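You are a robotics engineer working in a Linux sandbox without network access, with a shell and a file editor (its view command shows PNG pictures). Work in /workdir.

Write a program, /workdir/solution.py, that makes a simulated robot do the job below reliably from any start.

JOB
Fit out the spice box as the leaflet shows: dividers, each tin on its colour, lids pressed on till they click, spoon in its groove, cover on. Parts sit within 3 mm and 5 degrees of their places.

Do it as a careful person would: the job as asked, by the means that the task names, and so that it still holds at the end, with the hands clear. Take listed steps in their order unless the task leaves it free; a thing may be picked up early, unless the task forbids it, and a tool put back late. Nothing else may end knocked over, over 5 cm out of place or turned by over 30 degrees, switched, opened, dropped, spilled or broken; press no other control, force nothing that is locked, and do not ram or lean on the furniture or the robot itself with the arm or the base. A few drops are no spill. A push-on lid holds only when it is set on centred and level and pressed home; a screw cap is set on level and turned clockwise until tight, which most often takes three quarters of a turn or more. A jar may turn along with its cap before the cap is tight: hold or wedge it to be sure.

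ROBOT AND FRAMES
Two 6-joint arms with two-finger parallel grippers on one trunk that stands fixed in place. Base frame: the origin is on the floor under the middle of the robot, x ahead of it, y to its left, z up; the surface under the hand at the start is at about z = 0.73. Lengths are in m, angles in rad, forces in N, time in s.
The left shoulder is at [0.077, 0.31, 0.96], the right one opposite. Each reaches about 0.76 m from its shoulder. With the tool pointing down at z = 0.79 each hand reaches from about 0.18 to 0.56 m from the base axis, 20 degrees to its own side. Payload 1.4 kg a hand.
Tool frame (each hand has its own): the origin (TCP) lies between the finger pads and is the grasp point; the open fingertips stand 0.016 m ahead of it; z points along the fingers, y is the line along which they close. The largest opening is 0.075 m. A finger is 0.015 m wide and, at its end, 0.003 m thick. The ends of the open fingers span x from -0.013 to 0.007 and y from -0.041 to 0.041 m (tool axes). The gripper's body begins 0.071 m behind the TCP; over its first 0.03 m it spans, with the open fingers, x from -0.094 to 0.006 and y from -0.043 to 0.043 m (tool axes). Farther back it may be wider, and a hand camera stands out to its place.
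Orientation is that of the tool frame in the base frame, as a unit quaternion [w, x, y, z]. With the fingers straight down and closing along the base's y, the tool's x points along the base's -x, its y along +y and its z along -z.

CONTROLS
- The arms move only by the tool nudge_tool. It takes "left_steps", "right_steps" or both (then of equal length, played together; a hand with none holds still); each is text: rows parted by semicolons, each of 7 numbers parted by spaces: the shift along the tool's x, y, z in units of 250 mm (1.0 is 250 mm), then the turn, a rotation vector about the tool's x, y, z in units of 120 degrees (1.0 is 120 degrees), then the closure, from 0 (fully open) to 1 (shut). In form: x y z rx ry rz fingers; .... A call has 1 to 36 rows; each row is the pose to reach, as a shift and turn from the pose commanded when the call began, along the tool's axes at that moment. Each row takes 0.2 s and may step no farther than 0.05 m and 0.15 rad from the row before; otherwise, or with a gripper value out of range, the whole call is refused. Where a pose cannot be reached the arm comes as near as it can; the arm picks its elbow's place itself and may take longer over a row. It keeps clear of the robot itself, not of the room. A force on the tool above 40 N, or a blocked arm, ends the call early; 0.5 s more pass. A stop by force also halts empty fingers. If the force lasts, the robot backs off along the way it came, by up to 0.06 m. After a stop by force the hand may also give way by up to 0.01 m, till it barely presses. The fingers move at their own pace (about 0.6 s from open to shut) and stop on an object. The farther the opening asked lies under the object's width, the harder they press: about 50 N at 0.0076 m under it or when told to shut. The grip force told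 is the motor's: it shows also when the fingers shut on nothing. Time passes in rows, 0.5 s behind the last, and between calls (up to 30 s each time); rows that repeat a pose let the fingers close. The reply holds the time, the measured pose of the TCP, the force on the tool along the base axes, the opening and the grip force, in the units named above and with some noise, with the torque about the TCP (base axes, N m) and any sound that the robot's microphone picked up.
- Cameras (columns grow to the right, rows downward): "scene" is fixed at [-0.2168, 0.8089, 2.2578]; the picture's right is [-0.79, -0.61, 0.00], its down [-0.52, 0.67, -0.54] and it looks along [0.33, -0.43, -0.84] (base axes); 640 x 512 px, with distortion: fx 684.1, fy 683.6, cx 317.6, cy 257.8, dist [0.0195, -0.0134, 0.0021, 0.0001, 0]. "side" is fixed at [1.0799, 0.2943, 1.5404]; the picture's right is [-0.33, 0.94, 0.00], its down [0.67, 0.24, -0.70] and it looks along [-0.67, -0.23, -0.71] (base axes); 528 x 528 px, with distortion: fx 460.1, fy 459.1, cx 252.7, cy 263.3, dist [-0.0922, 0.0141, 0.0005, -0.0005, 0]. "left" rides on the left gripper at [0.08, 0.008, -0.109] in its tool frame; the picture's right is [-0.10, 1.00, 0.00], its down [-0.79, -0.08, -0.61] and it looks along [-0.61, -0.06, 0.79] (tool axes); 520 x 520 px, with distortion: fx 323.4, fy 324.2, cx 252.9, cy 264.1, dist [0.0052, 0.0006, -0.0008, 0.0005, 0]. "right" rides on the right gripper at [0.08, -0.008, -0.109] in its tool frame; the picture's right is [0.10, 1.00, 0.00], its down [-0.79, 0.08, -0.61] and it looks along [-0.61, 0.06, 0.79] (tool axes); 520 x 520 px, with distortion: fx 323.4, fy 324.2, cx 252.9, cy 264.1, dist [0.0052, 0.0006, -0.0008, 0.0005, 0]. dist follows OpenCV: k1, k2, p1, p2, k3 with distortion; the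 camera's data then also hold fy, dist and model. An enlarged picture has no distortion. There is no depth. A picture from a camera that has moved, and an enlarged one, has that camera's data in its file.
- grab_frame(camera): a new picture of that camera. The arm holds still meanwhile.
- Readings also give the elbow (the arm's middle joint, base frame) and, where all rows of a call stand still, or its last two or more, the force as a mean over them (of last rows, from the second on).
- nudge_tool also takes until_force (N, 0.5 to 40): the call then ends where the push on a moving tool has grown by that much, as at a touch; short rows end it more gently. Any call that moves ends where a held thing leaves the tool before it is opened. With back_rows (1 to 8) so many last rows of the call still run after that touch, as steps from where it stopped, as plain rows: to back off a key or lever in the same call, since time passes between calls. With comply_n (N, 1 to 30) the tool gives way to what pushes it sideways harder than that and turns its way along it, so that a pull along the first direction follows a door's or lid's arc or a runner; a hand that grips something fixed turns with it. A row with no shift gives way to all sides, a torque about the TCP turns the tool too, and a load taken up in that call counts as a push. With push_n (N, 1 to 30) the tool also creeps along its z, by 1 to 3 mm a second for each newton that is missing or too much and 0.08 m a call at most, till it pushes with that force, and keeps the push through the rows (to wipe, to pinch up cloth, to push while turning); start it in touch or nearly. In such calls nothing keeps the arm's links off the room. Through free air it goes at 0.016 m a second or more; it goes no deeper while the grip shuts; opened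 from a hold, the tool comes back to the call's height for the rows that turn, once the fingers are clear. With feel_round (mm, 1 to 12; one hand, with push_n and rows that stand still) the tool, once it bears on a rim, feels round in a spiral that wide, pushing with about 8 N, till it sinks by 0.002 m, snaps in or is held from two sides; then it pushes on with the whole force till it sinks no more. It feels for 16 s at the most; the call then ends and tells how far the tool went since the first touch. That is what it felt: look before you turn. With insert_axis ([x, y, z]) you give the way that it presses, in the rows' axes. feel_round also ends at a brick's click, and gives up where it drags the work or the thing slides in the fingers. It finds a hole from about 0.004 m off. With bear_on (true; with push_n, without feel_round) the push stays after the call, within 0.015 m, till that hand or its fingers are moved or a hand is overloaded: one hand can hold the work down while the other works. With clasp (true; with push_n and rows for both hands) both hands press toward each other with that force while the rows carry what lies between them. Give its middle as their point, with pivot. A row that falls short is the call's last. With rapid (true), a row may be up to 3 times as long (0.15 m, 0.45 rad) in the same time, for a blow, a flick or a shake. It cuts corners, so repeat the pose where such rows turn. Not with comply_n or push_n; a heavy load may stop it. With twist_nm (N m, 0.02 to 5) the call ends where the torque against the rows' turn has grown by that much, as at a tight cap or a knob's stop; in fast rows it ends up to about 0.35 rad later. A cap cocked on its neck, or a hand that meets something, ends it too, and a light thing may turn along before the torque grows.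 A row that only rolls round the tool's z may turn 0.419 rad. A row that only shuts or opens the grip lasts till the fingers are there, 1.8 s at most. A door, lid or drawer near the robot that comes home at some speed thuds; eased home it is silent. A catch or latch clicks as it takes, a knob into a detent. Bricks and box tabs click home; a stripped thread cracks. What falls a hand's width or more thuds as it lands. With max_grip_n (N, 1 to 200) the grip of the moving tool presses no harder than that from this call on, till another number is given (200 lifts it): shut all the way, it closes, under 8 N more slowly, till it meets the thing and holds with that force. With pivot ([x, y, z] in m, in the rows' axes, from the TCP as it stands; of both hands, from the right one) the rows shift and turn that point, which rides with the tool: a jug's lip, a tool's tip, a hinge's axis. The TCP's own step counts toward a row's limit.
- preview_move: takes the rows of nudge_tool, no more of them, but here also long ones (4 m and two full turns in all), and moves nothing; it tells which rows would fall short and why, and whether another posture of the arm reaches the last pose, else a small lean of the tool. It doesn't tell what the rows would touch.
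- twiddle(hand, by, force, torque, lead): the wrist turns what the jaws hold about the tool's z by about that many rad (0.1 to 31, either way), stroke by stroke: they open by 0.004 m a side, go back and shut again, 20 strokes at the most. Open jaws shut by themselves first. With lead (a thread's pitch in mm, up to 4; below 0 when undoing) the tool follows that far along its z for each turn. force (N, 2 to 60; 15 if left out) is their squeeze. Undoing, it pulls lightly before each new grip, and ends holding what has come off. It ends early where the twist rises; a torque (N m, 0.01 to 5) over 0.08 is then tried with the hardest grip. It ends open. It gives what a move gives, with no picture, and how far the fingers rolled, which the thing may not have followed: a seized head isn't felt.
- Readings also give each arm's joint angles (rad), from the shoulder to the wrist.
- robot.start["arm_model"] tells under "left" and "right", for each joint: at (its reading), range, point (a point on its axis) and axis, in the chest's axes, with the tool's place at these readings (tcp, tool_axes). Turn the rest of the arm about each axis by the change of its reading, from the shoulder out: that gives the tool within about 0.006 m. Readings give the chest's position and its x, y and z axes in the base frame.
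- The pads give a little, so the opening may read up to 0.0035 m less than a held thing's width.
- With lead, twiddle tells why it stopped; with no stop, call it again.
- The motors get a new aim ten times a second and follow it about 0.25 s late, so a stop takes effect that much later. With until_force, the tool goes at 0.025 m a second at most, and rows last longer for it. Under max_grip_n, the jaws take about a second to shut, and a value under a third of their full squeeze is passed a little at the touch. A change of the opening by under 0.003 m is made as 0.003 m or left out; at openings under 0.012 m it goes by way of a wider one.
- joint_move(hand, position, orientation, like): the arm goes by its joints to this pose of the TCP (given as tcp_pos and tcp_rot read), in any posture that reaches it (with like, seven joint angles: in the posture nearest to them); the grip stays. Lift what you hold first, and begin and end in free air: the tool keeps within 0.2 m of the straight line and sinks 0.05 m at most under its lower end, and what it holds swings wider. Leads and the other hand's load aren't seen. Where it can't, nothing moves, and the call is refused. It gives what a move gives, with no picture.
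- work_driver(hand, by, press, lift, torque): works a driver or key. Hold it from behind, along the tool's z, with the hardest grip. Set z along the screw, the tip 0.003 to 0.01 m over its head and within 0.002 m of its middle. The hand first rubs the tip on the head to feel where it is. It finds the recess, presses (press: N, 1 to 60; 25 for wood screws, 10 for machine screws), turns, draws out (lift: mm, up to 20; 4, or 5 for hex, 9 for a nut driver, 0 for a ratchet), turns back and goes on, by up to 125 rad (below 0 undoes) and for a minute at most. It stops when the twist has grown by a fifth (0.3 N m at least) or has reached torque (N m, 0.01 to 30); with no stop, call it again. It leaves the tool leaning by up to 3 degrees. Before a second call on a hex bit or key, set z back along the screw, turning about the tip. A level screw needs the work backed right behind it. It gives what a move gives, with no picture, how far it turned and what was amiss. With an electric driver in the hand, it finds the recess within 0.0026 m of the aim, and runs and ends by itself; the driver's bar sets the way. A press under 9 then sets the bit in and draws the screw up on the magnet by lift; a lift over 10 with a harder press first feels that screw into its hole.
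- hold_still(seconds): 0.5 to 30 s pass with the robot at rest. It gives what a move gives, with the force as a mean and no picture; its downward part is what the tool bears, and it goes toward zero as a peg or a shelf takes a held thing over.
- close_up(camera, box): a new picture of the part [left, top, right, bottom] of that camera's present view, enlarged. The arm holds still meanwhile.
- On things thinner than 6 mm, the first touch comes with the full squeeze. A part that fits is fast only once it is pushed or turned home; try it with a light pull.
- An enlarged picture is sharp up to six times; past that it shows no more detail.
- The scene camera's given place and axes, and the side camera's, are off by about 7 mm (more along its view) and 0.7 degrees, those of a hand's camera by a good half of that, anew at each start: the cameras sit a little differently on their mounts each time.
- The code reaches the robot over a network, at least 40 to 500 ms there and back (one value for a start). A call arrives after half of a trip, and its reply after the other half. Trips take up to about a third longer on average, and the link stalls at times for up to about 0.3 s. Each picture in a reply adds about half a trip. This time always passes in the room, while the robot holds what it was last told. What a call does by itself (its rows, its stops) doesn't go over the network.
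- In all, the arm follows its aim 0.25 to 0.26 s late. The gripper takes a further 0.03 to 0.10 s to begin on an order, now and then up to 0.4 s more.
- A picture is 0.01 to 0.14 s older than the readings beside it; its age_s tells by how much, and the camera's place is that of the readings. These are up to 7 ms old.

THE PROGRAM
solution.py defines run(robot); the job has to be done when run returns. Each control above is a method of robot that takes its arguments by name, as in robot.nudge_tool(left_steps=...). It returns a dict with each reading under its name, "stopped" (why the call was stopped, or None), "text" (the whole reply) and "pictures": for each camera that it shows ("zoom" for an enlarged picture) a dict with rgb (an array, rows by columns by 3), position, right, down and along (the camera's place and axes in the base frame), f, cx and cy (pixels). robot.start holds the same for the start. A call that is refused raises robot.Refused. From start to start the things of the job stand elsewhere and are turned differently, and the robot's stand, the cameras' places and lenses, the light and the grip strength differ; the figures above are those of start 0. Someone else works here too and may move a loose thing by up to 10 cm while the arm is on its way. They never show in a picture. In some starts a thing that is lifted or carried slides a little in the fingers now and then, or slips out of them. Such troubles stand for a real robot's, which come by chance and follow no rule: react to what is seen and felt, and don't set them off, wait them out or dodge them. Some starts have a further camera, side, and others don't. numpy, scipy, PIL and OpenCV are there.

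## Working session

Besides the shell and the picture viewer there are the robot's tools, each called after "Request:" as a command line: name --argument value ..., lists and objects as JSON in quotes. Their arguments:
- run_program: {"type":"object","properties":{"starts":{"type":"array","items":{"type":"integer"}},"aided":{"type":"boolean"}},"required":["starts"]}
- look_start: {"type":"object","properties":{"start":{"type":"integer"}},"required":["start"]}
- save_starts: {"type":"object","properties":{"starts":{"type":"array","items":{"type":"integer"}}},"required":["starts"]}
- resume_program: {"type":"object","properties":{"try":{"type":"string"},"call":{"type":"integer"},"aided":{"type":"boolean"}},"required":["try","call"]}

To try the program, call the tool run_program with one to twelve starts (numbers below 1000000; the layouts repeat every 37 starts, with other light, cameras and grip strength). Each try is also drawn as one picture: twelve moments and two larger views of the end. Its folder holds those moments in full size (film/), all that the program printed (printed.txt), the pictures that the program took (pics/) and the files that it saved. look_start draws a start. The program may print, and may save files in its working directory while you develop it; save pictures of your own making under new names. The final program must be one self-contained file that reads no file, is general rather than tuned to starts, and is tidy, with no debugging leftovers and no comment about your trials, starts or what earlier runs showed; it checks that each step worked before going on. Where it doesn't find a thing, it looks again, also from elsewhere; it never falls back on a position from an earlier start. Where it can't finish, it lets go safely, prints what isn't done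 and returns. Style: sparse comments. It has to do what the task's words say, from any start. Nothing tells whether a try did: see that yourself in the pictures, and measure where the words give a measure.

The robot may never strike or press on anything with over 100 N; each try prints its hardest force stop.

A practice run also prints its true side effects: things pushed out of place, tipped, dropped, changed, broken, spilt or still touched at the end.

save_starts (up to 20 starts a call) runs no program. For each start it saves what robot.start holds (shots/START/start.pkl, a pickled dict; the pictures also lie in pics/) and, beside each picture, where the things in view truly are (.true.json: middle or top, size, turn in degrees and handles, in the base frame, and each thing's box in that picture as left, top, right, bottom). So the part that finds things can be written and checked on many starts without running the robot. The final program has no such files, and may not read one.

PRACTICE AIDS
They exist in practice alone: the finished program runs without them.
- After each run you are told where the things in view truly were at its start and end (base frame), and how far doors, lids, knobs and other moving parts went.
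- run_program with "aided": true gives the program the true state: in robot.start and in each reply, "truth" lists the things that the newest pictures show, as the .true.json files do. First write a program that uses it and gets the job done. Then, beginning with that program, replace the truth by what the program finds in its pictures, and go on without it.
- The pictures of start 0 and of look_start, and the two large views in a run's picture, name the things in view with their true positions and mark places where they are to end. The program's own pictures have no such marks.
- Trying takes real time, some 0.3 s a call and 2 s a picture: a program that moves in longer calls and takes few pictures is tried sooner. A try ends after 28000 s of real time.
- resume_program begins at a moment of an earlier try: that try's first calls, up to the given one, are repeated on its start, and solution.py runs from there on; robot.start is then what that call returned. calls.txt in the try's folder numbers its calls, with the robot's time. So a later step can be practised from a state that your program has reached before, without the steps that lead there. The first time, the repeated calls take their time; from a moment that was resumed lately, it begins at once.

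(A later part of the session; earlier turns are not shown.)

```bash
cd /workdir && sed -n 828,920p src/job.py; cat src/grasps.py src/plan0.py; cat devkit.py
```

```text
    # The job

    def step(self, thing):
        """One trip with a thing, or the rest of it."""
        world = self.world
        for lost in (world.box, world.rack if thing in world.rack.riders else thing):
            if lost.T is None and not (lost is thing and self.holding()):
                self.find(lost)
        if self.stirred and not self.holding():
            if world.cover.T is None:
                self.find(world.cover)
            if not world.cover.astray:
                return self.inspect()
            thing = world.cover
        if not self.holding():
            self.trip = None
        if thing is world.dividers[0] and self.box_too_far():
            return self.draw_box()
        if not self.holding():
            self.trip = trip = thing is world.dividers[0] and self.early_trip() or self.plan(thing)
            note(trip.thing.name, trip.arm.name, "inside" if trip.inside else "rake" if trip.errand else "final" if trip.final else "relay", "cost %.2f lean %.0f" % (trip.cost, np.degrees(trip.grasp.lean)), "bend %.2f %.2f" % tuple(trip.arm.chain.bend(trip.arm.posture(T @ trip.grasp.T)) for T in (trip.source, trip.target)), "t", self.link.last["t"], "call", self.link.robot.count())  #dev
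            self.pick(trip)
        trip, thing = self.trip, self.trip.thing
        if trip.errand:
            return self.rake(trip)
        if not trip.final:
            return self.shed(trip) if trip.faults else self.put_down(trip)
        if self.stirred or trip.faults > 2 and not (trip.inside or thing.fast or thing.kind == "divider"):
            return self.shed(trip)
        getattr(self, "set_" + thing.kind)(trip)
        self.let_go(trip)
        self.check(trip)

    def holding(self):
        return any(arm.holding for arm in self.arms)

    def recover(self, trouble):
        """Draw the working hand back after something has gone wrong."""
        trip = self.trip
        if isinstance(trouble, Missing):
            self.world.lose(trouble.thing)
        if trip is None:
            return
        arm = trip.arm
        trip.faults += 1
        trip.thing.faults += 1
        if not arm.holding:
            self.world.mishaps.append(trip.source @ trip.grasp.T)
        if arm.holding and arm.reading("opening") < arm.holding:
            trip.thing.put(arm.pose() @ trip.held)
            self.world.lose(trip.thing)
            arm.holding = 0
            if trip.thing is self.world.cover:
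                self.stirred, self.world.spoon.done = True, False
        for _ in range(4) if not trip.inside or not arm.holding else ():
            try:
                arm.slide(UP * np.clip(TABLE + 0.13 - arm.pose()[2, 3], 0.002, 0.1), 0.005)
                return arm.sync()
            except Trouble:
                continue

    def leave(self):
        """Set down whatever is still held, and take both hands clear."""
        if self.holding():
            with contextlib.suppress(Trouble):
                self.shed(self.trip)
        for arm in self.arms:
            with contextlib.suppress(Trouble):
                self.park(arm)

    def work(self):
        world = self.world
        while world.todo():
            thing = world.todo()[0]
            if self.holding():
                thing = self.trip.thing
            if thing.kind == "lid" and thing.tin is None:
                self.pair_lids()
            thing.tries += 1
            if thing.tries > 24:
                raise Trouble(f"the {thing.name} could not be put in its place")
            try:
                self.step(thing)
            except Trouble as trouble:
                note("TROUBLE", trouble, "c", self.link.robot.count())  #dev
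                self.recover(trouble)
                if thing.kind == "lid" and self.trip is None:
                    world.parts[9:15] = sorted(world.parts[9:15], key=lambda lid: lid is thing)
            self.after(thing)  #dev
from arm import *  #dev
from things import *  #dev
from plan0 import *  #dev

LEANS = np.radians(np.arange(-45, 56, 5))
TIP = np.array([0, 0, 0.0157])


class Grasp:
    """The tool's pose in a thing's frame, with the thing's width there and the opening to come with.

    The thing is set down at the pose `slant` from the one in which it is to come to rest.
    """

    def __init__(self, T, width=0.0, wide=0.0, cost=0.0, slant=np.eye(4)):
        self.T, self.width, self.wide, self.loose, self.cost = T, width, wide, min(width + 0.008, wide), cost
        self.lean, self.slant = np.arccos(-T[2, 2]), slant


def pinch(x, foot, yaw, lean, width, wide, cost=0.0):
    """A grasp at x along the thing, with the fingertips' lowest corner at the height foot."""
    R = pointing(yaw, lean)
    height = foot + 0.0052 * np.cos(lean) + 0.0055 * abs(np.sin(lean))
    cost += 4 * lean ** 2 + 30 * max(abs(lean) - 0.45, 0) ** 2
    return Grasp(frame([x, 0, height] - R @ [0, 0, 0.0105], R), width, wide, cost)


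# Grasps at the very end of the spoon's handle.
RAKES = [pinch(-0.049, 0, 0, lean, 0.006, 0.02, 1.1) for lean in (0.7, 0.8)]


def grasps_for(thing):
    if thing.kind == "divider":
        best = 0.072 - thing.radius
        return [pinch(x, 0.004, 0, lean, 0.005, 0.019, 25 * abs(x - best) + 4 * lean ** 2) for lean in LEANS[5:-4]
                for x in best + np.arange(-0.05, 0.021, 0.01) if abs(x) < 0.7 * thing.radius]
    if thing.kind == "tin":
        return [pinch(0, 0.0305, 0, lean, 0.047, 0.066) for lean in LEANS]
    if thing.kind == "lid":
        return [pinch(0, 0.0112, 0, lean, 0.0143, 0.032) for lean in LEANS]
    if thing.kind == "spoon":
        ways = itertools.product(np.arange(-0.035, 0.02, 0.01), turns(2), LEANS[3:-3])
        return [pinch(x, 0, yaw, lean, 0.006, 0.02, 20 * abs(x - 0.005)) for x, yaw, lean in ways] + RAKES
    return [pinch(0, 0.0555, yaw, lean, 0.0224, 0.045, 4 * lean ** 2) for yaw in turns(18) for lean in LEANS[6:-4]]


def across(thing, angle, cost, slant=0.0):
    """A grasp across a tin or a lid at this angle to its axis, to set it down at a slant on the edge of its foot."""
    z, r = (0.029, 0.0235) if thing.kind == "tin" else (0.004, 0.025)
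    R, edge = pointing(0, angle), flat(np.sign(angle) * r, 0)
    return Grasp(frame([0, 0, z] - R @ [0, 0, 0.0115], R), 2 * r, 2 * r + 0.014, cost,
                 edge @ frame(R=rot([0, slant, 0])) @ inv(edge))


def righting_grasps(thing):
    """Grasps for a tin or a lid that has toppled; let go at a slant, it rocks upright."""
    slants = (0.275, 0.55) if thing.kind == "tin" else (0.425, 0.85, 1.05)
    return [across(thing, side * (lean + slant), slant + lean ** 2, side * slant)
            for side, lean, slant in itertools.product((1, -1), (0.2, 0.5, 0.7, 0.85), slants)]


def strokes(arm, thing):
    """Ways to draw a thing nearer: the first pose of what draws it, its shifts from there, and the cost.

    The shut fingers draw the box from behind its near wall.
    The spoon rakes a lid in by its knob, which it holds in the hollow between bowl and handle.
    """
    out = np.r_[unit(thing.T[:2, 3] - arm.chain.base), 0]
    bearing, found = np.arctan2(out[1], out[0]), []
    if thing.kind == "box":
        inner = -thing.T[:2, :2].T @ out[:2]
        point = apply(thing.T, np.r_[inner * np.min([0.073, 0.043] / np.abs(inner)), 0.014])
        for lean, length in itertools.product((0.2, 0.3, 0.4), (0.05, 0.035)):
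            R = pointing(bearing, lean)
            found.append((frame(point - R @ TIP, R), np.outer([0, 0.25, 0.5, 0.75, 1], -length * out), lean - 40 * length))
        return found
    ways = (1, -1), (0, 0.15, -0.15, 0.35, -0.35, 0.55, -0.55), (0, 0.07), (0.11, 0.085, 0.06)
    for side, skew, pitch, length, (along, slope) in itertools.product(*ways, ((0.013, 0.75), (0.018, 0.57), (0.024, 0.36))):
        knob = flat(*thing.T[:3, 3] + UP * 0.011, bearing + skew)
        way = length * np.array([-np.sin(slope), side * np.cos(slope), 0])
        legs = np.vstack([np.zeros(3), np.outer([0, 0.2, 0.5, 0.75, 1], way) + [0, side * 0.014, 0]]) @ knob[:3, :3].T
        S = knob @ frame(R=rot([0, -pitch, 0])) @ flat(-along, -side * 0.018)
        found.append((S, legs, 30 * arm.span(frame(legs[-1]) @ thing.T) + 200 * along + 2 * pitch - 21))
    return found


def stroke_effort(world, arm, thing, T, legs):
    """What speaks against a stroke of the hand from T, and against the thing's way before it."""
    (P, room), others = hand_points(0.0), world.others(thing, world.spoon)
    outline = apply(thing.T, thing.shape.rows[::3, 0]) * [1, 1, 0] + UP * (TABLE + 0.002)
    cost = strain(arm, T, 0.1) + strain(arm, frame(legs[-1]) @ T, 0.1) + world.misgiving(T)
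    for way in (legs[-1], legs[-3], np.zeros(3)) if np.isfinite(cost) else ():
        gap = world.clearance(apply(frame(way) @ T, P), room, thing, world.spoon)
        free = min(world.distance(outline + way, others).min(), (outline + way)[:, 1].min() - world.edge - 0.01)
        if gap < 0.002 or way.any() and free < 0.002:
            return np.inf
        cost += 50 * (max(0.008 - gap, 0) + max(0.008 - free, 0))
    return cost


def best_stroke(world, arm, thing, hold):
    """The cost, the tool's first pose and the shifts of the best stroke; hold is the tool's pose in what draws."""
    best = np.inf, None, None
    for S, legs, cost in sorted(strokes(arm, thing), key=lambda stroke: stroke[2]):
        if cost < best[0]:
            best = min(best, (cost + stroke_effort(world, arm, thing, S @ hold, legs), S @ hold, legs), key=lambda b: b[0])
    return best


def lookouts(world, arm, point):
    """Two poses from which an arm sees this point of the table from different sides."""
    bearing, found = np.arctan2(*(point[:2] - arm.chain.base)[::-1]), []
    for yaw, lean, roll in itertools.product((0, 0.5, -0.5, 1, -1), np.arange(-0.45, 0.8, 0.15), (0, 0.3, -0.3)):
        T = gazing(arm, point, pointing(bearing + yaw, lean) @ rot([roll, 0, 0]), 0.32)
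        eye = apply(T, arm.mount[:3, 3])
        if T[2, 3] > TABLE + 0.14 and min(T[0, 3], eye[0]) > 0.21 and world.headroom(T) > 0.03:
            found.append((strain(arm, T, 0) + 10 * np.sum((eye - point)[:2] ** 2) + 0.1 * yaw ** 2, eye, T))
    pairs = list(itertools.combinations([f for f in found if f[0] < 1.5], 2))
    pair = min(pairs, key=lambda p: p[0][0] + p[1][0] + 8 * max(0.2 - np.linalg.norm(p[0][1] - p[1][1]), 0), default=())
    return [T for _, _, T in pair]


def blindness(world, arm, trip, eye):
    """What speaks against watching a divider from this eye: one should see its side, past the hand that holds it."""
    T, seat = watch_pose(arm, eye, trip.box.T[:3, 3]), raised(trip.box.T @ trip.seat, 0.02)
    tool, half = seat @ trip.grasp.T, trip.thing.radius
    apart = hand_shape().distance(apply(inv(tool) @ T, hand_points(OPEN)[0])).min()
    if apart < 0.075 or world.headroom(T) < 0.03 or not arm.reaches(T, 0.05):
        return np.inf
    top = apply(inv(trip.grasp.T), np.linspace([-half, 0, 0.026], [half, 0, 0.026], 25))
    hidden = hand_shape().hides(apply(inv(tool), eye), top, 0.005).mean()
    side = abs(unit(eye[:2] - seat[:2, 3]) @ seat[:2, 1])
    trip.why = getattr(trip, "why", "") + " %.0f/%.1f" % (25 * (1 - hidden), side)  #dev
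    return 2 * max(hidden - 0.65, 0) + 0.5 * max(0.4 - side, 0)


def strain(arm, T, care):
    """What speaks against the posture that holds the tool at T; infinite where it is out of reach."""
    idle = PARK["right" if arm.name == "left" else "left"]
    if np.linalg.norm(apply(T, [[0, 0, 0], [0.08, 0, -0.11], [0, 0, -0.2]])[:, :2] - idle[:2], axis=1).min() < 0.2:
        return np.inf
    slack = arm.slack(T)
    if slack > 0.05:
        slack = min(slack, arm.slack(raised(T, 0.03)) + 0.02)
    if slack < 0.05:
        return np.inf
    q = arm.posture(T)
    bend = 2 * np.arccos(min(np.cos(arm.chain.bend(q) / 2) + 0.012, 0.997))
    return 30 * max(0.2 - slack, 0) ** 2 + 0.05 * q[5] ** 2 + care * (1 / np.sin(min(bend, np.pi / 2)) - 1) ** 2


def efforts(world, arm, thing, grasps, T, placing, before=None):
    """For each grasp of a thing at T: the least cost, and the pose in which the hand then has the thing.

    Grasps that failed `before` are passed over. Near the robot, a flat thing may be rolled a little in taking it.
    """
    rolls = (0, -0.08, 0.08, -0.16, 0.16) if thing.kind in ("divider", "spoon") and T[0, 3] < 0.3 and not placing else (0,)
    stances = [thing.stand(T) @ frame(R=rot(UP * yaw) @ rot([roll, 0, 0])) for yaw in thing.symmetry for roll in rolls]
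    found = [(np.inf, None)] * len(grasps)
    for k, grasp in enumerate(grasps):
        if before and before[k][1] is None:
            continue
        P, room = hand_points(grasp.loose if placing else grasp.wide)
        best = found[k]
        poses = [S @ grasp.slant if placing else S for S in stances]
        askew = [0, 20, 0] if placing or not thing.astray else [1.5, 20, 0]
        costs = [askew @ (S @ grasp.T)[2, :3] ** 2 + strain(arm, S @ grasp.T, 2.0 if placing else 0.4) for S in poses]
        for cost, S in sorted(zip(costs, poses), key=lambda s: s[0]):
            if cost >= best[0]:
                break
            gap, berth = world.clearance(apply(S @ grasp.T, P), room, thing), arm.berth(S @ grasp.T, P)
            if gap > 0.001 and berth > (0.006 if placing else -0.005):
                cost += 150 * max(0.005 - gap, 0) + 120 * max(0.018 - berth, 0) + world.misgiving(S @ grasp.T)
                cost += 30 * arm.blinded(S @ grasp.T)
                best = min(best, (cost, S), key=lambda b: b[0])
        found[k] = best
    return found


class Trip:
    """The cheapest way for one arm to bring a thing from one pose to another, given the efforts at both."""

    def __init__(self, arm, thing, grasps, picks, places, care=1.0):
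        costs = [care * g.cost + a[0] + b[0] for g, a, b in zip(grasps, picks, places)]
        k = int(np.argmin(costs))
        self.arm, self.thing, self.cost, self.grasp = arm, thing, costs[k], grasps[k]
        self.source, self.target = picks[k][1], places[k][1]
        self.final, self.inside, self.errand, self.faults = False, False, None, 0

    def goal(self, height=0.0, offset=np.eye(4)):
        """The tool's pose that holds the thing so high over its seat."""
        return raised(self.box.T @ self.seat @ offset @ inv(self.held), height)
from arm import *  #dev

SURVEY = {"left": [(0.3, 0.1, 0.2), (0.3, 0.1, -0.15), (-0.4, -0.3, -0.15), (-0.4, -0.3, 0.3), (-0.9, -0.8, 0.1)],
          "right": [(0.2, -0.25, 0.3), (0.2, -0.1, -0.15), (0.8, 0.5, -0.15), (0.8, 0.3, 0.3), (0.8, 0.8, 0.25)]}
PARK = {"left": (0.27, 0.43, 1.0), "right": (0.29, -0.31, 1.0)}
# Places for the camera that watches the box, each with its cost.
WATCH = {"left": {(0.29, 0.47, 1.05): 0, (0.21, 0.3, 1.05): 0.04},
         "right": {(0.28, -0.28, 1.05): 0, (0.49, -0.26, 1.01): 0.04, (0.2, -0.22, 0.95): 0.2, (0.2, -0.13, 0.95): 0.22,
                   (0.54, -0.24, 0.95): 0.24}}
SEARCH = [(0.33, 0.42), (0.52, 0.42), (0.3, 0.15), (0.5, 0.15), (0.3, -0.08), (0.55, -0.08), (0.3, -0.3), (0.58, -0.3)]


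def survey_pose(arm, bearing, yaw, lean):
    r = 0.29 + 0.2 * lean
    return frame(np.r_[arm.chain.base + r * np.array([np.cos(bearing), np.sin(bearing)]), 0.97], pointing(yaw, lean))


def park_pose(arm):
    return frame(PARK[arm.name], pointing(0, 0.1))


def watch_pose(arm, eye, point):
    way = point - eye
    R = pointing(np.arctan2(way[1], way[0]), np.arctan2(np.hypot(*way[:2]), -way[2]) - 0.32)
    return frame(eye - R @ arm.mount[:3, 3], R)


def gazing(arm, point, R, distance, row=130):
    """The tool's pose with these axes from which its camera has the point in the given row."""
    ray = R @ arm.mount[:3, :3] @ unit([0, (row - 264) / 324, 1])
    return frame(point - distance * ray - R @ arm.mount[:3, 3], R)


def calibration_poses(arm, centre, count):
    """Poses that see the box and together tell the most about the arm's errors."""
    rng = np.random.default_rng(0)
    bearing = np.arctan2(*(centre[:2] - arm.chain.base)[::-1])
    poses = []
    for yaw, lean, side, distance in rng.uniform([-1.7, -0.25, -0.5, 0.25], [1.7, 0.55, 0.5, 0.36], (1500, 4)):
        T = gazing(arm, centre, pointing(bearing + yaw, lean) @ rot([side, 0, 0]), distance)
        steep = (T @ arm.mount)[2, 3] - centre[2] > 0.72 * distance
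        if steep and T[2, 3] > TABLE + 0.14 and 0.27 < T[0, 3] < centre[0] + 0.02 and arm.reaches(T, 0.12):
            poses.append(T)
    rows = [arm.sensitivity(T)[1] * ERROR_SPREAD / np.repeat([0.0007, 0.002], 3)[:, None] for T in poses[:120]]
    info, chosen = np.eye(len(ERROR_SPREAD)), []
    for _ in range(count):
        best = int(np.argmax([np.linalg.slogdet(info + J.T @ J)[1] for J in rows]))
        J = rows.pop(best)
        info += J.T @ J
        chosen.append(poses.pop(best))
    return sorted(chosen, key=lambda T: arm.chain.joints(T)[5])
import sys; sys.path.insert(0,'/workdir'); sys.path.insert(0,'/workdir/src')
import pickle, time
class Rec:
    """logs every call"""
    def __init__(s,robot):
        s._r=robot; s.base=0; s.start=robot.start; s.Refused=robot.Refused
        s.log=[('start',{},{k:v for k,v in robot.start.items() if k!='pictures'},0)]; s.t0=time.time()
    def __getattr__(s,name):
        def f(**k):
            r=getattr(s._r,name)(**k)
            s.log.append((name,k,{a:b for a,b in r.items() if a!='pictures'},time.time()-s.t0)); return r
        return f
    def count(s): return len(s.log)-1+s.base
    def save(s): pickle.dump(s.log,open('log.pkl','wb'))
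import os, glob, traceback, numpy as np
np.set_printoptions(precision=1,suppress=True,linewidth=170)
def key(r): return '_'.join('%.4f'%v for v in [r['t']/100,*r['left_tcp_pos'],*r['right_tcp_pos']])
def checkpoint(job,name):
    """pickle the job with the number of calls made so far"""
    R=job.link.robot
    if R.log[-1][0] in('grab_frame','close_up'): job.link.call('hold_still',seconds=.5)
    job.debug=None; job.world.tried=[]
    if job.trip is not None: job.trip.views=None
    job.__dict__.pop('after',None)
    for a in job.arms:
        if a.lens is not None: a.lens=__import__('copy').copy(a.lens); a.lens.rgb=a.lens.img=a.lens.tones=a.lens.blocked=None
    job.link.robot=None; last=job.link.last; job.link.last={k:v for k,v in last.items() if k not in('pictures','truth')}
    n=len(R.log)-1+R.base; os.makedirs('/workdir/ck',exist_ok=True)
    pickle.dump((job,n,name),open(f'/workdir/ck/{key(last)}.pkl','wb')); job.link.robot=R; job.link.last=last
    print(f'{name}@{n}',end=' ',flush=True)
def restore(R):
    if R.start['t']==0: return None
    vec=lambda k:np.array(k.split('_'),float); me=vec(key(R.start))
    f=min(glob.glob('/workdir/ck/*.pkl'),key=lambda f:np.linalg.norm(vec(os.path.basename(f)[:-4])-me)); print('restored, off by %.4f'%np.linalg.norm(vec(os.path.basename(f)[:-4])-me))
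    job,R.base,name=pickle.load(open(f,'rb')); job.link.robot=R; job.link.last=R.start; job.stage=name; job.world.__dict__.setdefault('edge',job.world.__dict__.get('wall')); return job
def mm(d): return ' '.join(f'{v:.1f}' for v in np.r_[np.asarray(d[:3])*1e3,np.degrees(d[3:])])
def harness(f):
    def run(robot):
        R=Rec(robot)
        try: f(R)
        except Exception: print('\n'.join(traceback.format_exc().splitlines()[-7:]))
        finally: R.save()
    return run
def refresh(J):
    """take shapes, grasps and the like from the current code"""
    import job
    class S: start=J.start0; Refused=Exception
    N=job.Job(S())
    for a,b in zip(J.world.things,N.world.things):
        for k,v in b.__dict__.items():
            if k not in('T','done','riders','last','tin','fast','tries') and not (a.kind=='lid' and k in('seat','name')) or k not in a.__dict__: a.__dict__[k]=v
    for a,b in [(J,N),(J.link,N.link),(J.world,N.world),*zip(J.arms,N.arms)]:
        for k,v in b.__dict__.items(): a.__dict__.setdefault(k,v)
    for a in J.arms:
        if a.lens is None: a.look()
def begin(R):
    import job
    J=restore(R)
    if J is None:
        J=job.Job(R); J.start0={k:v for k,v in R.start.items() if k not in('pictures','truth')}; J.survey(); checkpoint(J,'S')
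    else: refresh(J)
    job.Job.after=lambda s,t: t.done and checkpoint(s,t.kind[0]+str(s.world.parts.index(t)))
    return J

def note(*words): print(*words,file=open('notes.txt','a'))
def snap(job,fits):
    import cv2
    from core import apply
    ims={}
    for f in fits:
        k=0
        for t in getattr(f,'traces',[]):
            im=ims.setdefault(id(t.view),np.ascontiguousarray((255*(t.view.img[:,:,::-1]/255)**.75).astype(np.uint8)))
            g=f.good[k:k+len(t.P)] if f.count else np.zeros(len(t.P),bool); k+=len(t.P)
            uv=t.view.project(apply(f.T,t.P)) if f is fits[-1] else t.uv
            for (u,v),ok in zip(np.rint(uv).astype(int),g):
                if 0<=v<im.shape[0] and 0<=u<im.shape[1]: im[v,u]=((0,255,0) if ok else (255,0,255)) if f is fits[-1] else ((255,255,0) if ok else (0,0,255))
    if ims: cv2.imwrite('d%04d.png'%job.link.robot.count(),np.hstack([cv2.resize(i,(520,520)) for i in ims.values()]))
def which(R):
    d=[np.linalg.norm(np.r_[R.start['left_tcp_pos'],R.start['right_tcp_pos']]-v) for v in np.load('/workdir/tmp/homes.npy')]
    return int(np.argmin(d))
```

```bash
cd /workdir && sed -n 500,828p src/job.py
```

```text
        arm = trip.arm
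        view = self.other(arm).zoom(apply(self.world.box.T, lattice((-0.105, -0.11, -0.01), (0.105, 0.075, 0.06), 0.1)))
        for part in gripper_parts(arm.reading("opening")):
            view.block(apply(arm.pose(), part), 0.005)
        return view

    def see_box(self, trip, view, sigma, search):
        """The box's pose according to this view."""
        world, box = self.world, self.world.box
        fixed = {divider: divider.seat for divider in world.dividers if divider.done}
        if trip.thing is world.cover:
            fixed.update({t: inv(box.T) @ t.T for t in world.tins + world.lids})
        scene = world.scene(box, *fixed)
        if trip.arm.holding:
            scene.append((trip.thing.shape, trip.arm.pose() @ trip.held))
        shape = Group([(box.shape, np.eye(4))] + [(thing.shape, T) for thing, T in fixed.items()])
        fit = Fit([view], shape, box.T, sigma, scene, search)
        self.said += " %.2f/%d " % (fit.support, fit.count) + mm(untwist(inv(box.T) @ fit.T))  #dev
        self.debug.append(fit)  #dev
        if fit.support < 0.3:
            note(self.said); snap(self, self.debug)  #dev
            raise Missing(box)
        return fit.T

    def align(self, view, seen, lasting):
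        """Set a view right in which the box was seen at this pose."""
        shift = self.world.box.T @ inv(seen)
        view.T, view.tool = shift @ view.T, shift @ view.tool
        if lasting:
            view.arm.skew = shift @ view.arm.skew

    def views(self, trip, anew=False):
        """A picture from the working hand and one from the other, each set right by the box.

        At first the working hand tells where the box stands; after that the still one tells how it moves.
        """
        self.said, self.debug = "", []  #dev
        box, own, far = self.world.box, trip.arm.look(), self.overview(trip)
        first, second = (own, far) if anew else (far, own)
        seen = self.see_box(trip, first, *(ELSEWHERE if anew else NUDGED))
        box.put(upright(frame(np.r_[seen[:2, 3], box.T[2, 3]], seen[:3, :3])))
        self.align(first, seen, anew)
        self.align(second, self.see_box(trip, second, *(ASKEW if anew else STEADY)), True)
        trip.views = own, far
        return own, far

    def see_cover(self, trip):
        """The cover's pose from its seat; the box, which it hides, is taken to stand still."""
        arm, cover, view = trip.arm, trip.thing, self.overview(trip)
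        guesses = [arm.pose() @ trip.held] if arm.holding else [cover.T, self.world.box.T @ trip.seat]
        searches = [0.012, 0.012, 0, 0, 0, 0.03], [0.004, 0.004, 0.005, 0.05, 0.05, 0]
        fit = max((Fit([view], cover.shape, T, [0.01] * 3 + [0.03] * 3, search=search)
                   for T in guesses for search in searches), key=lambda f: f.count)
        X = inv(self.world.box.T @ trip.seat) @ fit.T
        snap(self, [fit])  #dev
        note("  obs", mm(untwist(X)), "| %.2f/%d" % (fit.support, fit.count), mm(untwist(inv(guesses[0]) @ fit.T)), "| F", arm.reading("wrist_force")[2], "c", self.link.robot.count())  #dev
        if fit.support < 0.5:
            raise Missing(cover)
        trip.held, trip.views = inv(arm.pose()) @ fit.T, [view]
        return X

    def observe(self, trip, anew=False):
        """The held thing's pose from its seat."""
        world, thing = self.world, trip.thing
        if thing is world.cover:
            return self.see_cover(trip)
        views = self.views(trip, anew)
        long, fits = len(thing.symmetry) < 3, []
        sigma, search = ROLLED if thing is world.spoon else LOOSE
        guesses = [(0.7 - 4 * abs(slip), slip, sigma, np.multiply(search, wide))
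                   for slip, wide in [(0, 1), (0, 3)] + [(x, 2) for x in (0.012, -0.012, 0.024, -0.024, 0.036, -0.036) if long]]
        if long and not anew:
            guesses = [(1.0, 0, *FIRM[thing.kind])] + (guesses if thing is world.spoon else [(0.9, 0, *SWIVELLED)])
        for worth, slip, sigma, search in guesses:
            tool = inv(trip.held @ flat(slip, 0))
            pinch = flat(*apply(tool, [0, 0, 0.007]), np.arctan2(-tool[0, 1], tool[1, 1]))
            fit = Fit(views, thing.shape, views[0].tool @ inv(tool), sigma, world.scene(), search, FINE, 0.03, pinch)
            fits.append((fit.count * worth, fit))
            if fit.support > (0.65 if long else 0.55):
                break
        fit = max(fits, key=lambda found: found[0])[1]
        if thing is world.spoon:
            fit.T = thing.stand(fit.T)
        trip.held = inv(views[0].tool) @ fit.T
        X = inv(world.box.T @ trip.seat) @ fit.T
        snap(self, self.debug + [fit])  #dev
        note("  obs", mm(untwist(X)), "| %.2f/%d" % (fit.support, fit.count), mm(untwist(trip.grasp.T @ trip.held)), "|" + self.said, "| F", trip.arm.reading("wrist_force")[2], "c", self.link.robot.count())  #dev
        self.record(trip, "obs", X, fit)  #dev
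        return X

    def record(self, trip, tag, X, fit):  #dev
        import pickle  #dev
        pickle.dump((tag, self.link.robot.count(), trip.thing.name, trip.arm.name, trip.seat, X, self.world.box.T, fit.support, [(v.T, v.tool) for v in trip.views], {t.name: (inv(self.world.box.T) @ t.T, t.done) for t in self.world.box.load()[1:]}), open("rec.pkl", "ab"))  #dev

    def refit(self, trip, thing):
        """Place anew a thing that stands level in the box; returns False where it plainly does not stand there."""
        world = self.world
        scene = world.scene(thing, thing.tin)
        if trip.arm.holding:
            scene.append((trip.thing.shape, trip.views[0].tool @ trip.held))
        fit = Fit(trip.views, thing.shape, thing.T, [0.002, 0.002, 0.0001, 0.001, 0.001, 0.001], scene,
                  [0.003, 0.003, 0, 0, 0, 0], FINE, 0.03)
        if fit.count > 40 and fit.support > 0.45:
            world.stow(thing, frame(np.r_[fit.T[:2, 3], thing.T[2, 3]], thing.T[:3, :3]))
        self.said += " %.2f/%d:%.1f,%.1f" % (fit.support, fit.count, *(world.offset(thing)[:2, 3] * 1000))  #dev
        return fit.support > 0.28 or fit.sought < 100

    def check(self, trip):
        """See where the thing has come to rest, and whether the tins still stand in their places."""
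        world, thing = self.world, trip.thing
        if thing is world.cover:
            X = self.see_cover(trip)
            thing.done = seated(X, 0.004) and np.hypot(*X[:2, 3]) < 0.012
            world.stow(thing, world.box.T @ trip.seat @ (np.eye(4) if thing.done else X))
            return
        guess = inv(world.box.T) @ thing.T
        views = self.views(trip)
        fit = Fit(views, thing.shape, world.box.T @ guess,
                  [0.005, 0.005, 0.005, 0.03, 0.03, 0.05 if len(thing.symmetry) < 3 else 0.001],
                  world.scene(thing), [0.004, 0.004, 0.004, 0, 0, 0], FINE, 0.03)
        X = inv(world.box.T @ trip.seat) @ fit.T
        snap(self, self.debug + [fit])  #dev
        note("  rests", mm(untwist(X)), "| %.2f/%d" % (fit.support, fit.count), "|" + self.said, "c", self.link.robot.count())  #dev
        self.record(trip, "rests", X, fit)  #dev
        if fit.support < 0.25:
            raise Missing(thing)
        level = X[2, 3] < SEATED[thing.kind] and tilt_of(X) < 0.06
        thing.fast = thing.fast and X[2, 3] < 0.004
        world.stow(thing, world.box.T @ trip.seat @ (flat(*X[:2, 3], 0, yaw_of(X)) if level else X))
        self.said = "   self/others"  #dev
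        if level:
            self.refit(trip, thing)
        thing.done = level and world.placed(thing) and (thing.kind != "lid" or thing.fast)
        for tin in world.tins:
            top = tin.load()[-1]
            if top.done and top is not thing and tin is not thing.tin:
                there = self.refit(trip, top)
                top.done = there and np.hypot(*world.offset(top)[:2, 3]) < 0.0024
                if not there:
                    world.lose(top)
        note(self.said)  #dev

    def inspect(self):
        """See whether the tins and the spoon still lie in their places, after the cover has fallen."""
        self.stirred = False
        self.trip = trip = self.plan(self.world.spoon)
        self.park(self.other(trip.arm))
        self.travel(trip.arm, trip.arm.nearest(raised(trip.source @ trip.grasp.T, 0.05)))
        self.watch(trip)
        self.views(trip, True)
        self.check(trip)

    # Setting things in

    def hover(self, trip, height):
        if not trip.inside:
            self.travel(trip.arm, trip.arm.nearest(trip.goal(height)))
        self.watch(trip)
        trip.bias = np.zeros(3)
        return self.observe(trip, True)

    def sway(self, trip, X, rows, sizes):
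        """Bring the held thing slowly toward a pose from its seat, while the wrist sways it."""
        arm = trip.arm
        way = untwist(inv(arm.aim) @ arm.order(trip.goal(0, frame(trip.bias) @ X)))
        arm.wiggle([arm.aim @ twist(way * min(1, k / (rows - 4))) for k in range(1, rows + 1)],
                   trip.held[:3, 3], trip.box.T @ trip.seat, sizes)
        return self.observe(trip)

    def lower(self, trip, X, rows=14, sizes=(0.003, 0.003, 0.012)):
        """Sway down to a pose in free air, and learn how far the arm trails."""
        seen = self.sway(trip, X, rows, sizes)
        trip.bias -= [0.7, 0.7, 0.9] * np.clip(seen[:3, 3] - X[:3, 3], -0.006, 0.006)
        trip.bias = np.clip(trip.bias, [-0.008, -0.008, -0.005], 0.008)
        return seen

    def settle(self, trip, X):
        """From X, bring the held thing or the fingertips just over its seat, as near the middle as may be."""
        arm = trip.arm
        for attempt in range(8):
            least = max(-apply(inv(trip.held), FINGER[2:5])[:, 2].min(), 0)
            gap = X[2, 3] - least
            near = np.hypot(*X[:2, 3]) < 0.0011 + 0.00015 * attempt and abs(yaw_of(X)) < 0.04
            if gap < 0.002 and near or gap > 0.007 and attempt > 1 or attempt == 7:
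                break
            if gap < 0.003:
                n = self.link.robot.count()  #dev
                for level in (0.0005, 0.001):
                    arm.trim(trip.goal(least + 0.001), trip.held[:3, 3], level, 0.0008)
                note("   trimmed", self.link.robot.count() - n)  #dev
                X = self.observe(trip)
                continue
            if gap < 0.005:
                arm.slide(UP * (trip.goal(least + 0.006)[2, 3] - arm.true(arm.aim)[2, 3]), 0.003)
            X = self.lower(trip, flat(0, 0, least + 0.0004))
        if gap > 0.004:
            raise Trouble(f"the {trip.thing.name} does not go down onto its seat")

    def set_divider(self, trip):
        """Feel for the slots with the divider's foot, then shake it down."""
        arm, half, bias, stalls = trip.arm, trip.thing.radius, np.zeros(3), 0
        X = self.hover(trip, 0.05)
        if not trip.inside:
            arm.descend(trip.goal(0.031), 0.012)
            X = self.observe(trip)
        for step in range(14):
            target, foot, height = trip.box.T @ trip.seat, trip.held[:3, 3], X[2, 3]
            ends = height + half * X[2, 0] * np.array([-1, 1])
            if ends.max() < 0.0012 or stalls and height < 0.004:
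                return
            if stalls > 1:
                break
            entered = ends.max() < 0.0255 and (abs(X[1, 3]) < 0.003 or height < 0.02)
            if entered:
                way = untwist(inv(arm.aim) @ arm.order(trip.goal(max(height - 0.012, -0.005))))
                arm.wiggle([arm.aim @ twist(way * min(1, k / 9)) for k in range(1, 13)], foot, target, [0.002, 0.002, 0.012])
            else:
                bias -= 0.6 * np.r_[X[:2, 3], yaw_of(X)]
                pitch = np.clip(untwist(X)[4], -0.02, 0.02) * (ends.min() < 0.0265)
                T = trip.goal(0.029 - half * abs(pitch), flat(*bias[:2], 0, bias[2]) @ frame(R=rot([0, pitch, 0])))
                arm.wiggle([arm.order(raised(T, -0.007 * min(1, k / 24))) for k in range(1, 31)],
                           foot, target, [0.0025, 0.005, 0.026])
            X = self.observe(trip)
            stalls += entered and height - X[2, 3] < 0.002
        raise Trouble(f"the {trip.thing.name} does not go into its slots")

    def set_tin(self, trip):
        X = self.hover(trip, 0.06)
        if not trip.inside:
            self.lower(trip, flat(0, 0, 0.036))
            X = self.lower(trip, flat(0, 0, 0.008), 18)
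        self.settle(trip, X)

    def hook(self, trip):
        """Tip the lid a little, so that its low edge finds its way round the tin's neck."""
        arm, tin, seat = trip.arm, trip.thing.tin, trip.box.T @ trip.seat
        inward = np.r_[seat[:2, :2].T @ unit(arm.chain.base - seat[:2, 3]), 0]
        tilt = frame(R=rot(0.07 * np.cross(UP, inward)))
        for attempt in range(5):
            self.refit(trip, tin)
            note("   tin", self.said.split()[-1])  #dev
            over = flat(*(inv(trip.box.T @ trip.seat) @ tin.T)[:2, 3]) @ frame(0.0012 * inward) @ tilt
            arm.move(trip.goal(0.02, over), 0.01, 0)
            self.lower(trip, raised(over, 0.011), 14, (0.004, 0.004, 0))
            X = self.sway(trip, raised(over, 0.003), 28, (0.004, 0.004, 0))
            if X[2, 3] < RIM - 0.0014:
                return
            arm.slide(UP * 0.025)
            self.observe(trip)
        raise Trouble(f"the {trip.thing.name} does not go on")

    def press(self, trip, limit):
        """Press straight down on the held thing until it clicks, then ease off."""
        arm, force = trip.arm, 0
        rest = arm.aim
        for more in (10, 7, 4, 3, 3, 3, 3, 3):
            arm.send([arm.pressing(rest, trip.held[:3, 3], force + more * k / 6) for k in range(1, 7)])
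            force += more
            note("  push", force, arm.reading("wrist_force"), self.link.sounds)  #dev
            if self.clicked() or np.linalg.norm(arm.reading("wrist_force")) > limit:
                break
        arm.send([arm.pressing(rest, trip.held[:3, 3], f) for f in np.linspace(force, 0, 12)])

    def clicked(self):
        return "snap" in self.link.sounds or "click" in self.link.sounds

    def pull(self, trip):
        """Lift the lid a little, and see whether its tin comes along."""
        tin = trip.thing.tin
        self.lower(trip, flat(0, 0, 0.011))
        lid = trip.views[0].tool @ trip.held
        scene = self.world.scene(tin) + [(trip.thing.shape, lid)]
        along, left = (Fit(trip.views, tin.shape, T, [0.002, 0.002, 0.0005, 0.01, 0.01, 0.001], scene,
                           [0.003, 0.003, 0, 0, 0, 0], (0.001, 0.0008), 0.03) for T in (lid @ flat(0, 0, -NECK), tin.T))
        note("   pull %.2f/%d %.2f/%d" % (along.support, along.count, left.support, left.count))  #dev
        return along.support > left.support

    def set_lid(self, trip):
        lid = trip.thing
        X = self.hover(trip, 0.04)
        self.link.sounds = ""
        if X[2, 3] > RIM - 0.0014 and not lid.fast:
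            self.hook(trip)
        for limit in () if lid.fast else (28, 32):
            if not self.clicked():
                self.sway(trip, flat(0, 0, 0.001), 16, (0.004, 0.004, 0))
                self.press(trip, limit)
        lid.fast = lid.fast or self.clicked() or self.pull(trip)
        if not lid.fast:
            raise Trouble(f"the {lid.name} does not click")
        self.settle(trip, self.observe(trip))

    def set_spoon(self, trip):
        X = self.hover(trip, 0.06)
        if not trip.inside:
            self.lower(trip, flat(0, 0, 0.026))
            X = self.lower(trip, flat(0, 0, 0.012))
        self.settle(trip, X)

    def set_cover(self, trip):
        """Hook one corner of the cover over the box's lip, draw it against the lip, and let the rest down."""
        arm, box = trip.arm, self.world.box
        if np.linalg.norm(arm.pose()[:2, 3] - box.T[:2, 3]) < 0.15:
            self.park(arm)
        self.watch(trip)
        self.said, self.debug = "", []  #dev
        view = self.overview(trip)
        self.align(view, self.see_box(trip, view, ASKEW[0], ASKEW[1]), True)
        self.hover(trip, 0.06)
        self.see_box(trip, trip.views[0], [0.001] * 3 + [0.002] * 3, None)
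        note("  box", self.said)  #dev
        for corner in np.array([[1, 1, 0], [-1, 1, 0]] * 2) @ trip.seat[:3, :3]:
            tilt = frame(R=rot(0.06 * np.cross(UP, corner)))
            for height in (0.042, 0.026):
                self.lower(trip, frame(0.003 * corner + UP * height) @ tilt)
            for height in (0.0085, 0.005, 0.002):
                X = self.sway(trip, frame(0.003 * corner + UP * height) @ tilt, 14, (0.002, 0.002, 0.008))
                if apply(X, corner * [0.0995, 0.08775, 0])[2] < 0.0045:
                    break
            self.sway(trip, frame(-0.006 * corner + UP * height) @ tilt, 14, (0.002, 0.002, 0.012))
            X = self.sway(trip, frame(-0.005 * corner + UP * 0.001), 30, (0.002, 0.002, 0.015))
            if not seated(X):
                X = self.sway(trip, frame(-0.002 * corner - UP * 0.001), 20, (0.004, 0.004, 0.02))
            if seated(X):
                return
            arm.slide(UP * 0.03)
            self.observe(trip)
        raise Trouble("the cover does not go on")
```

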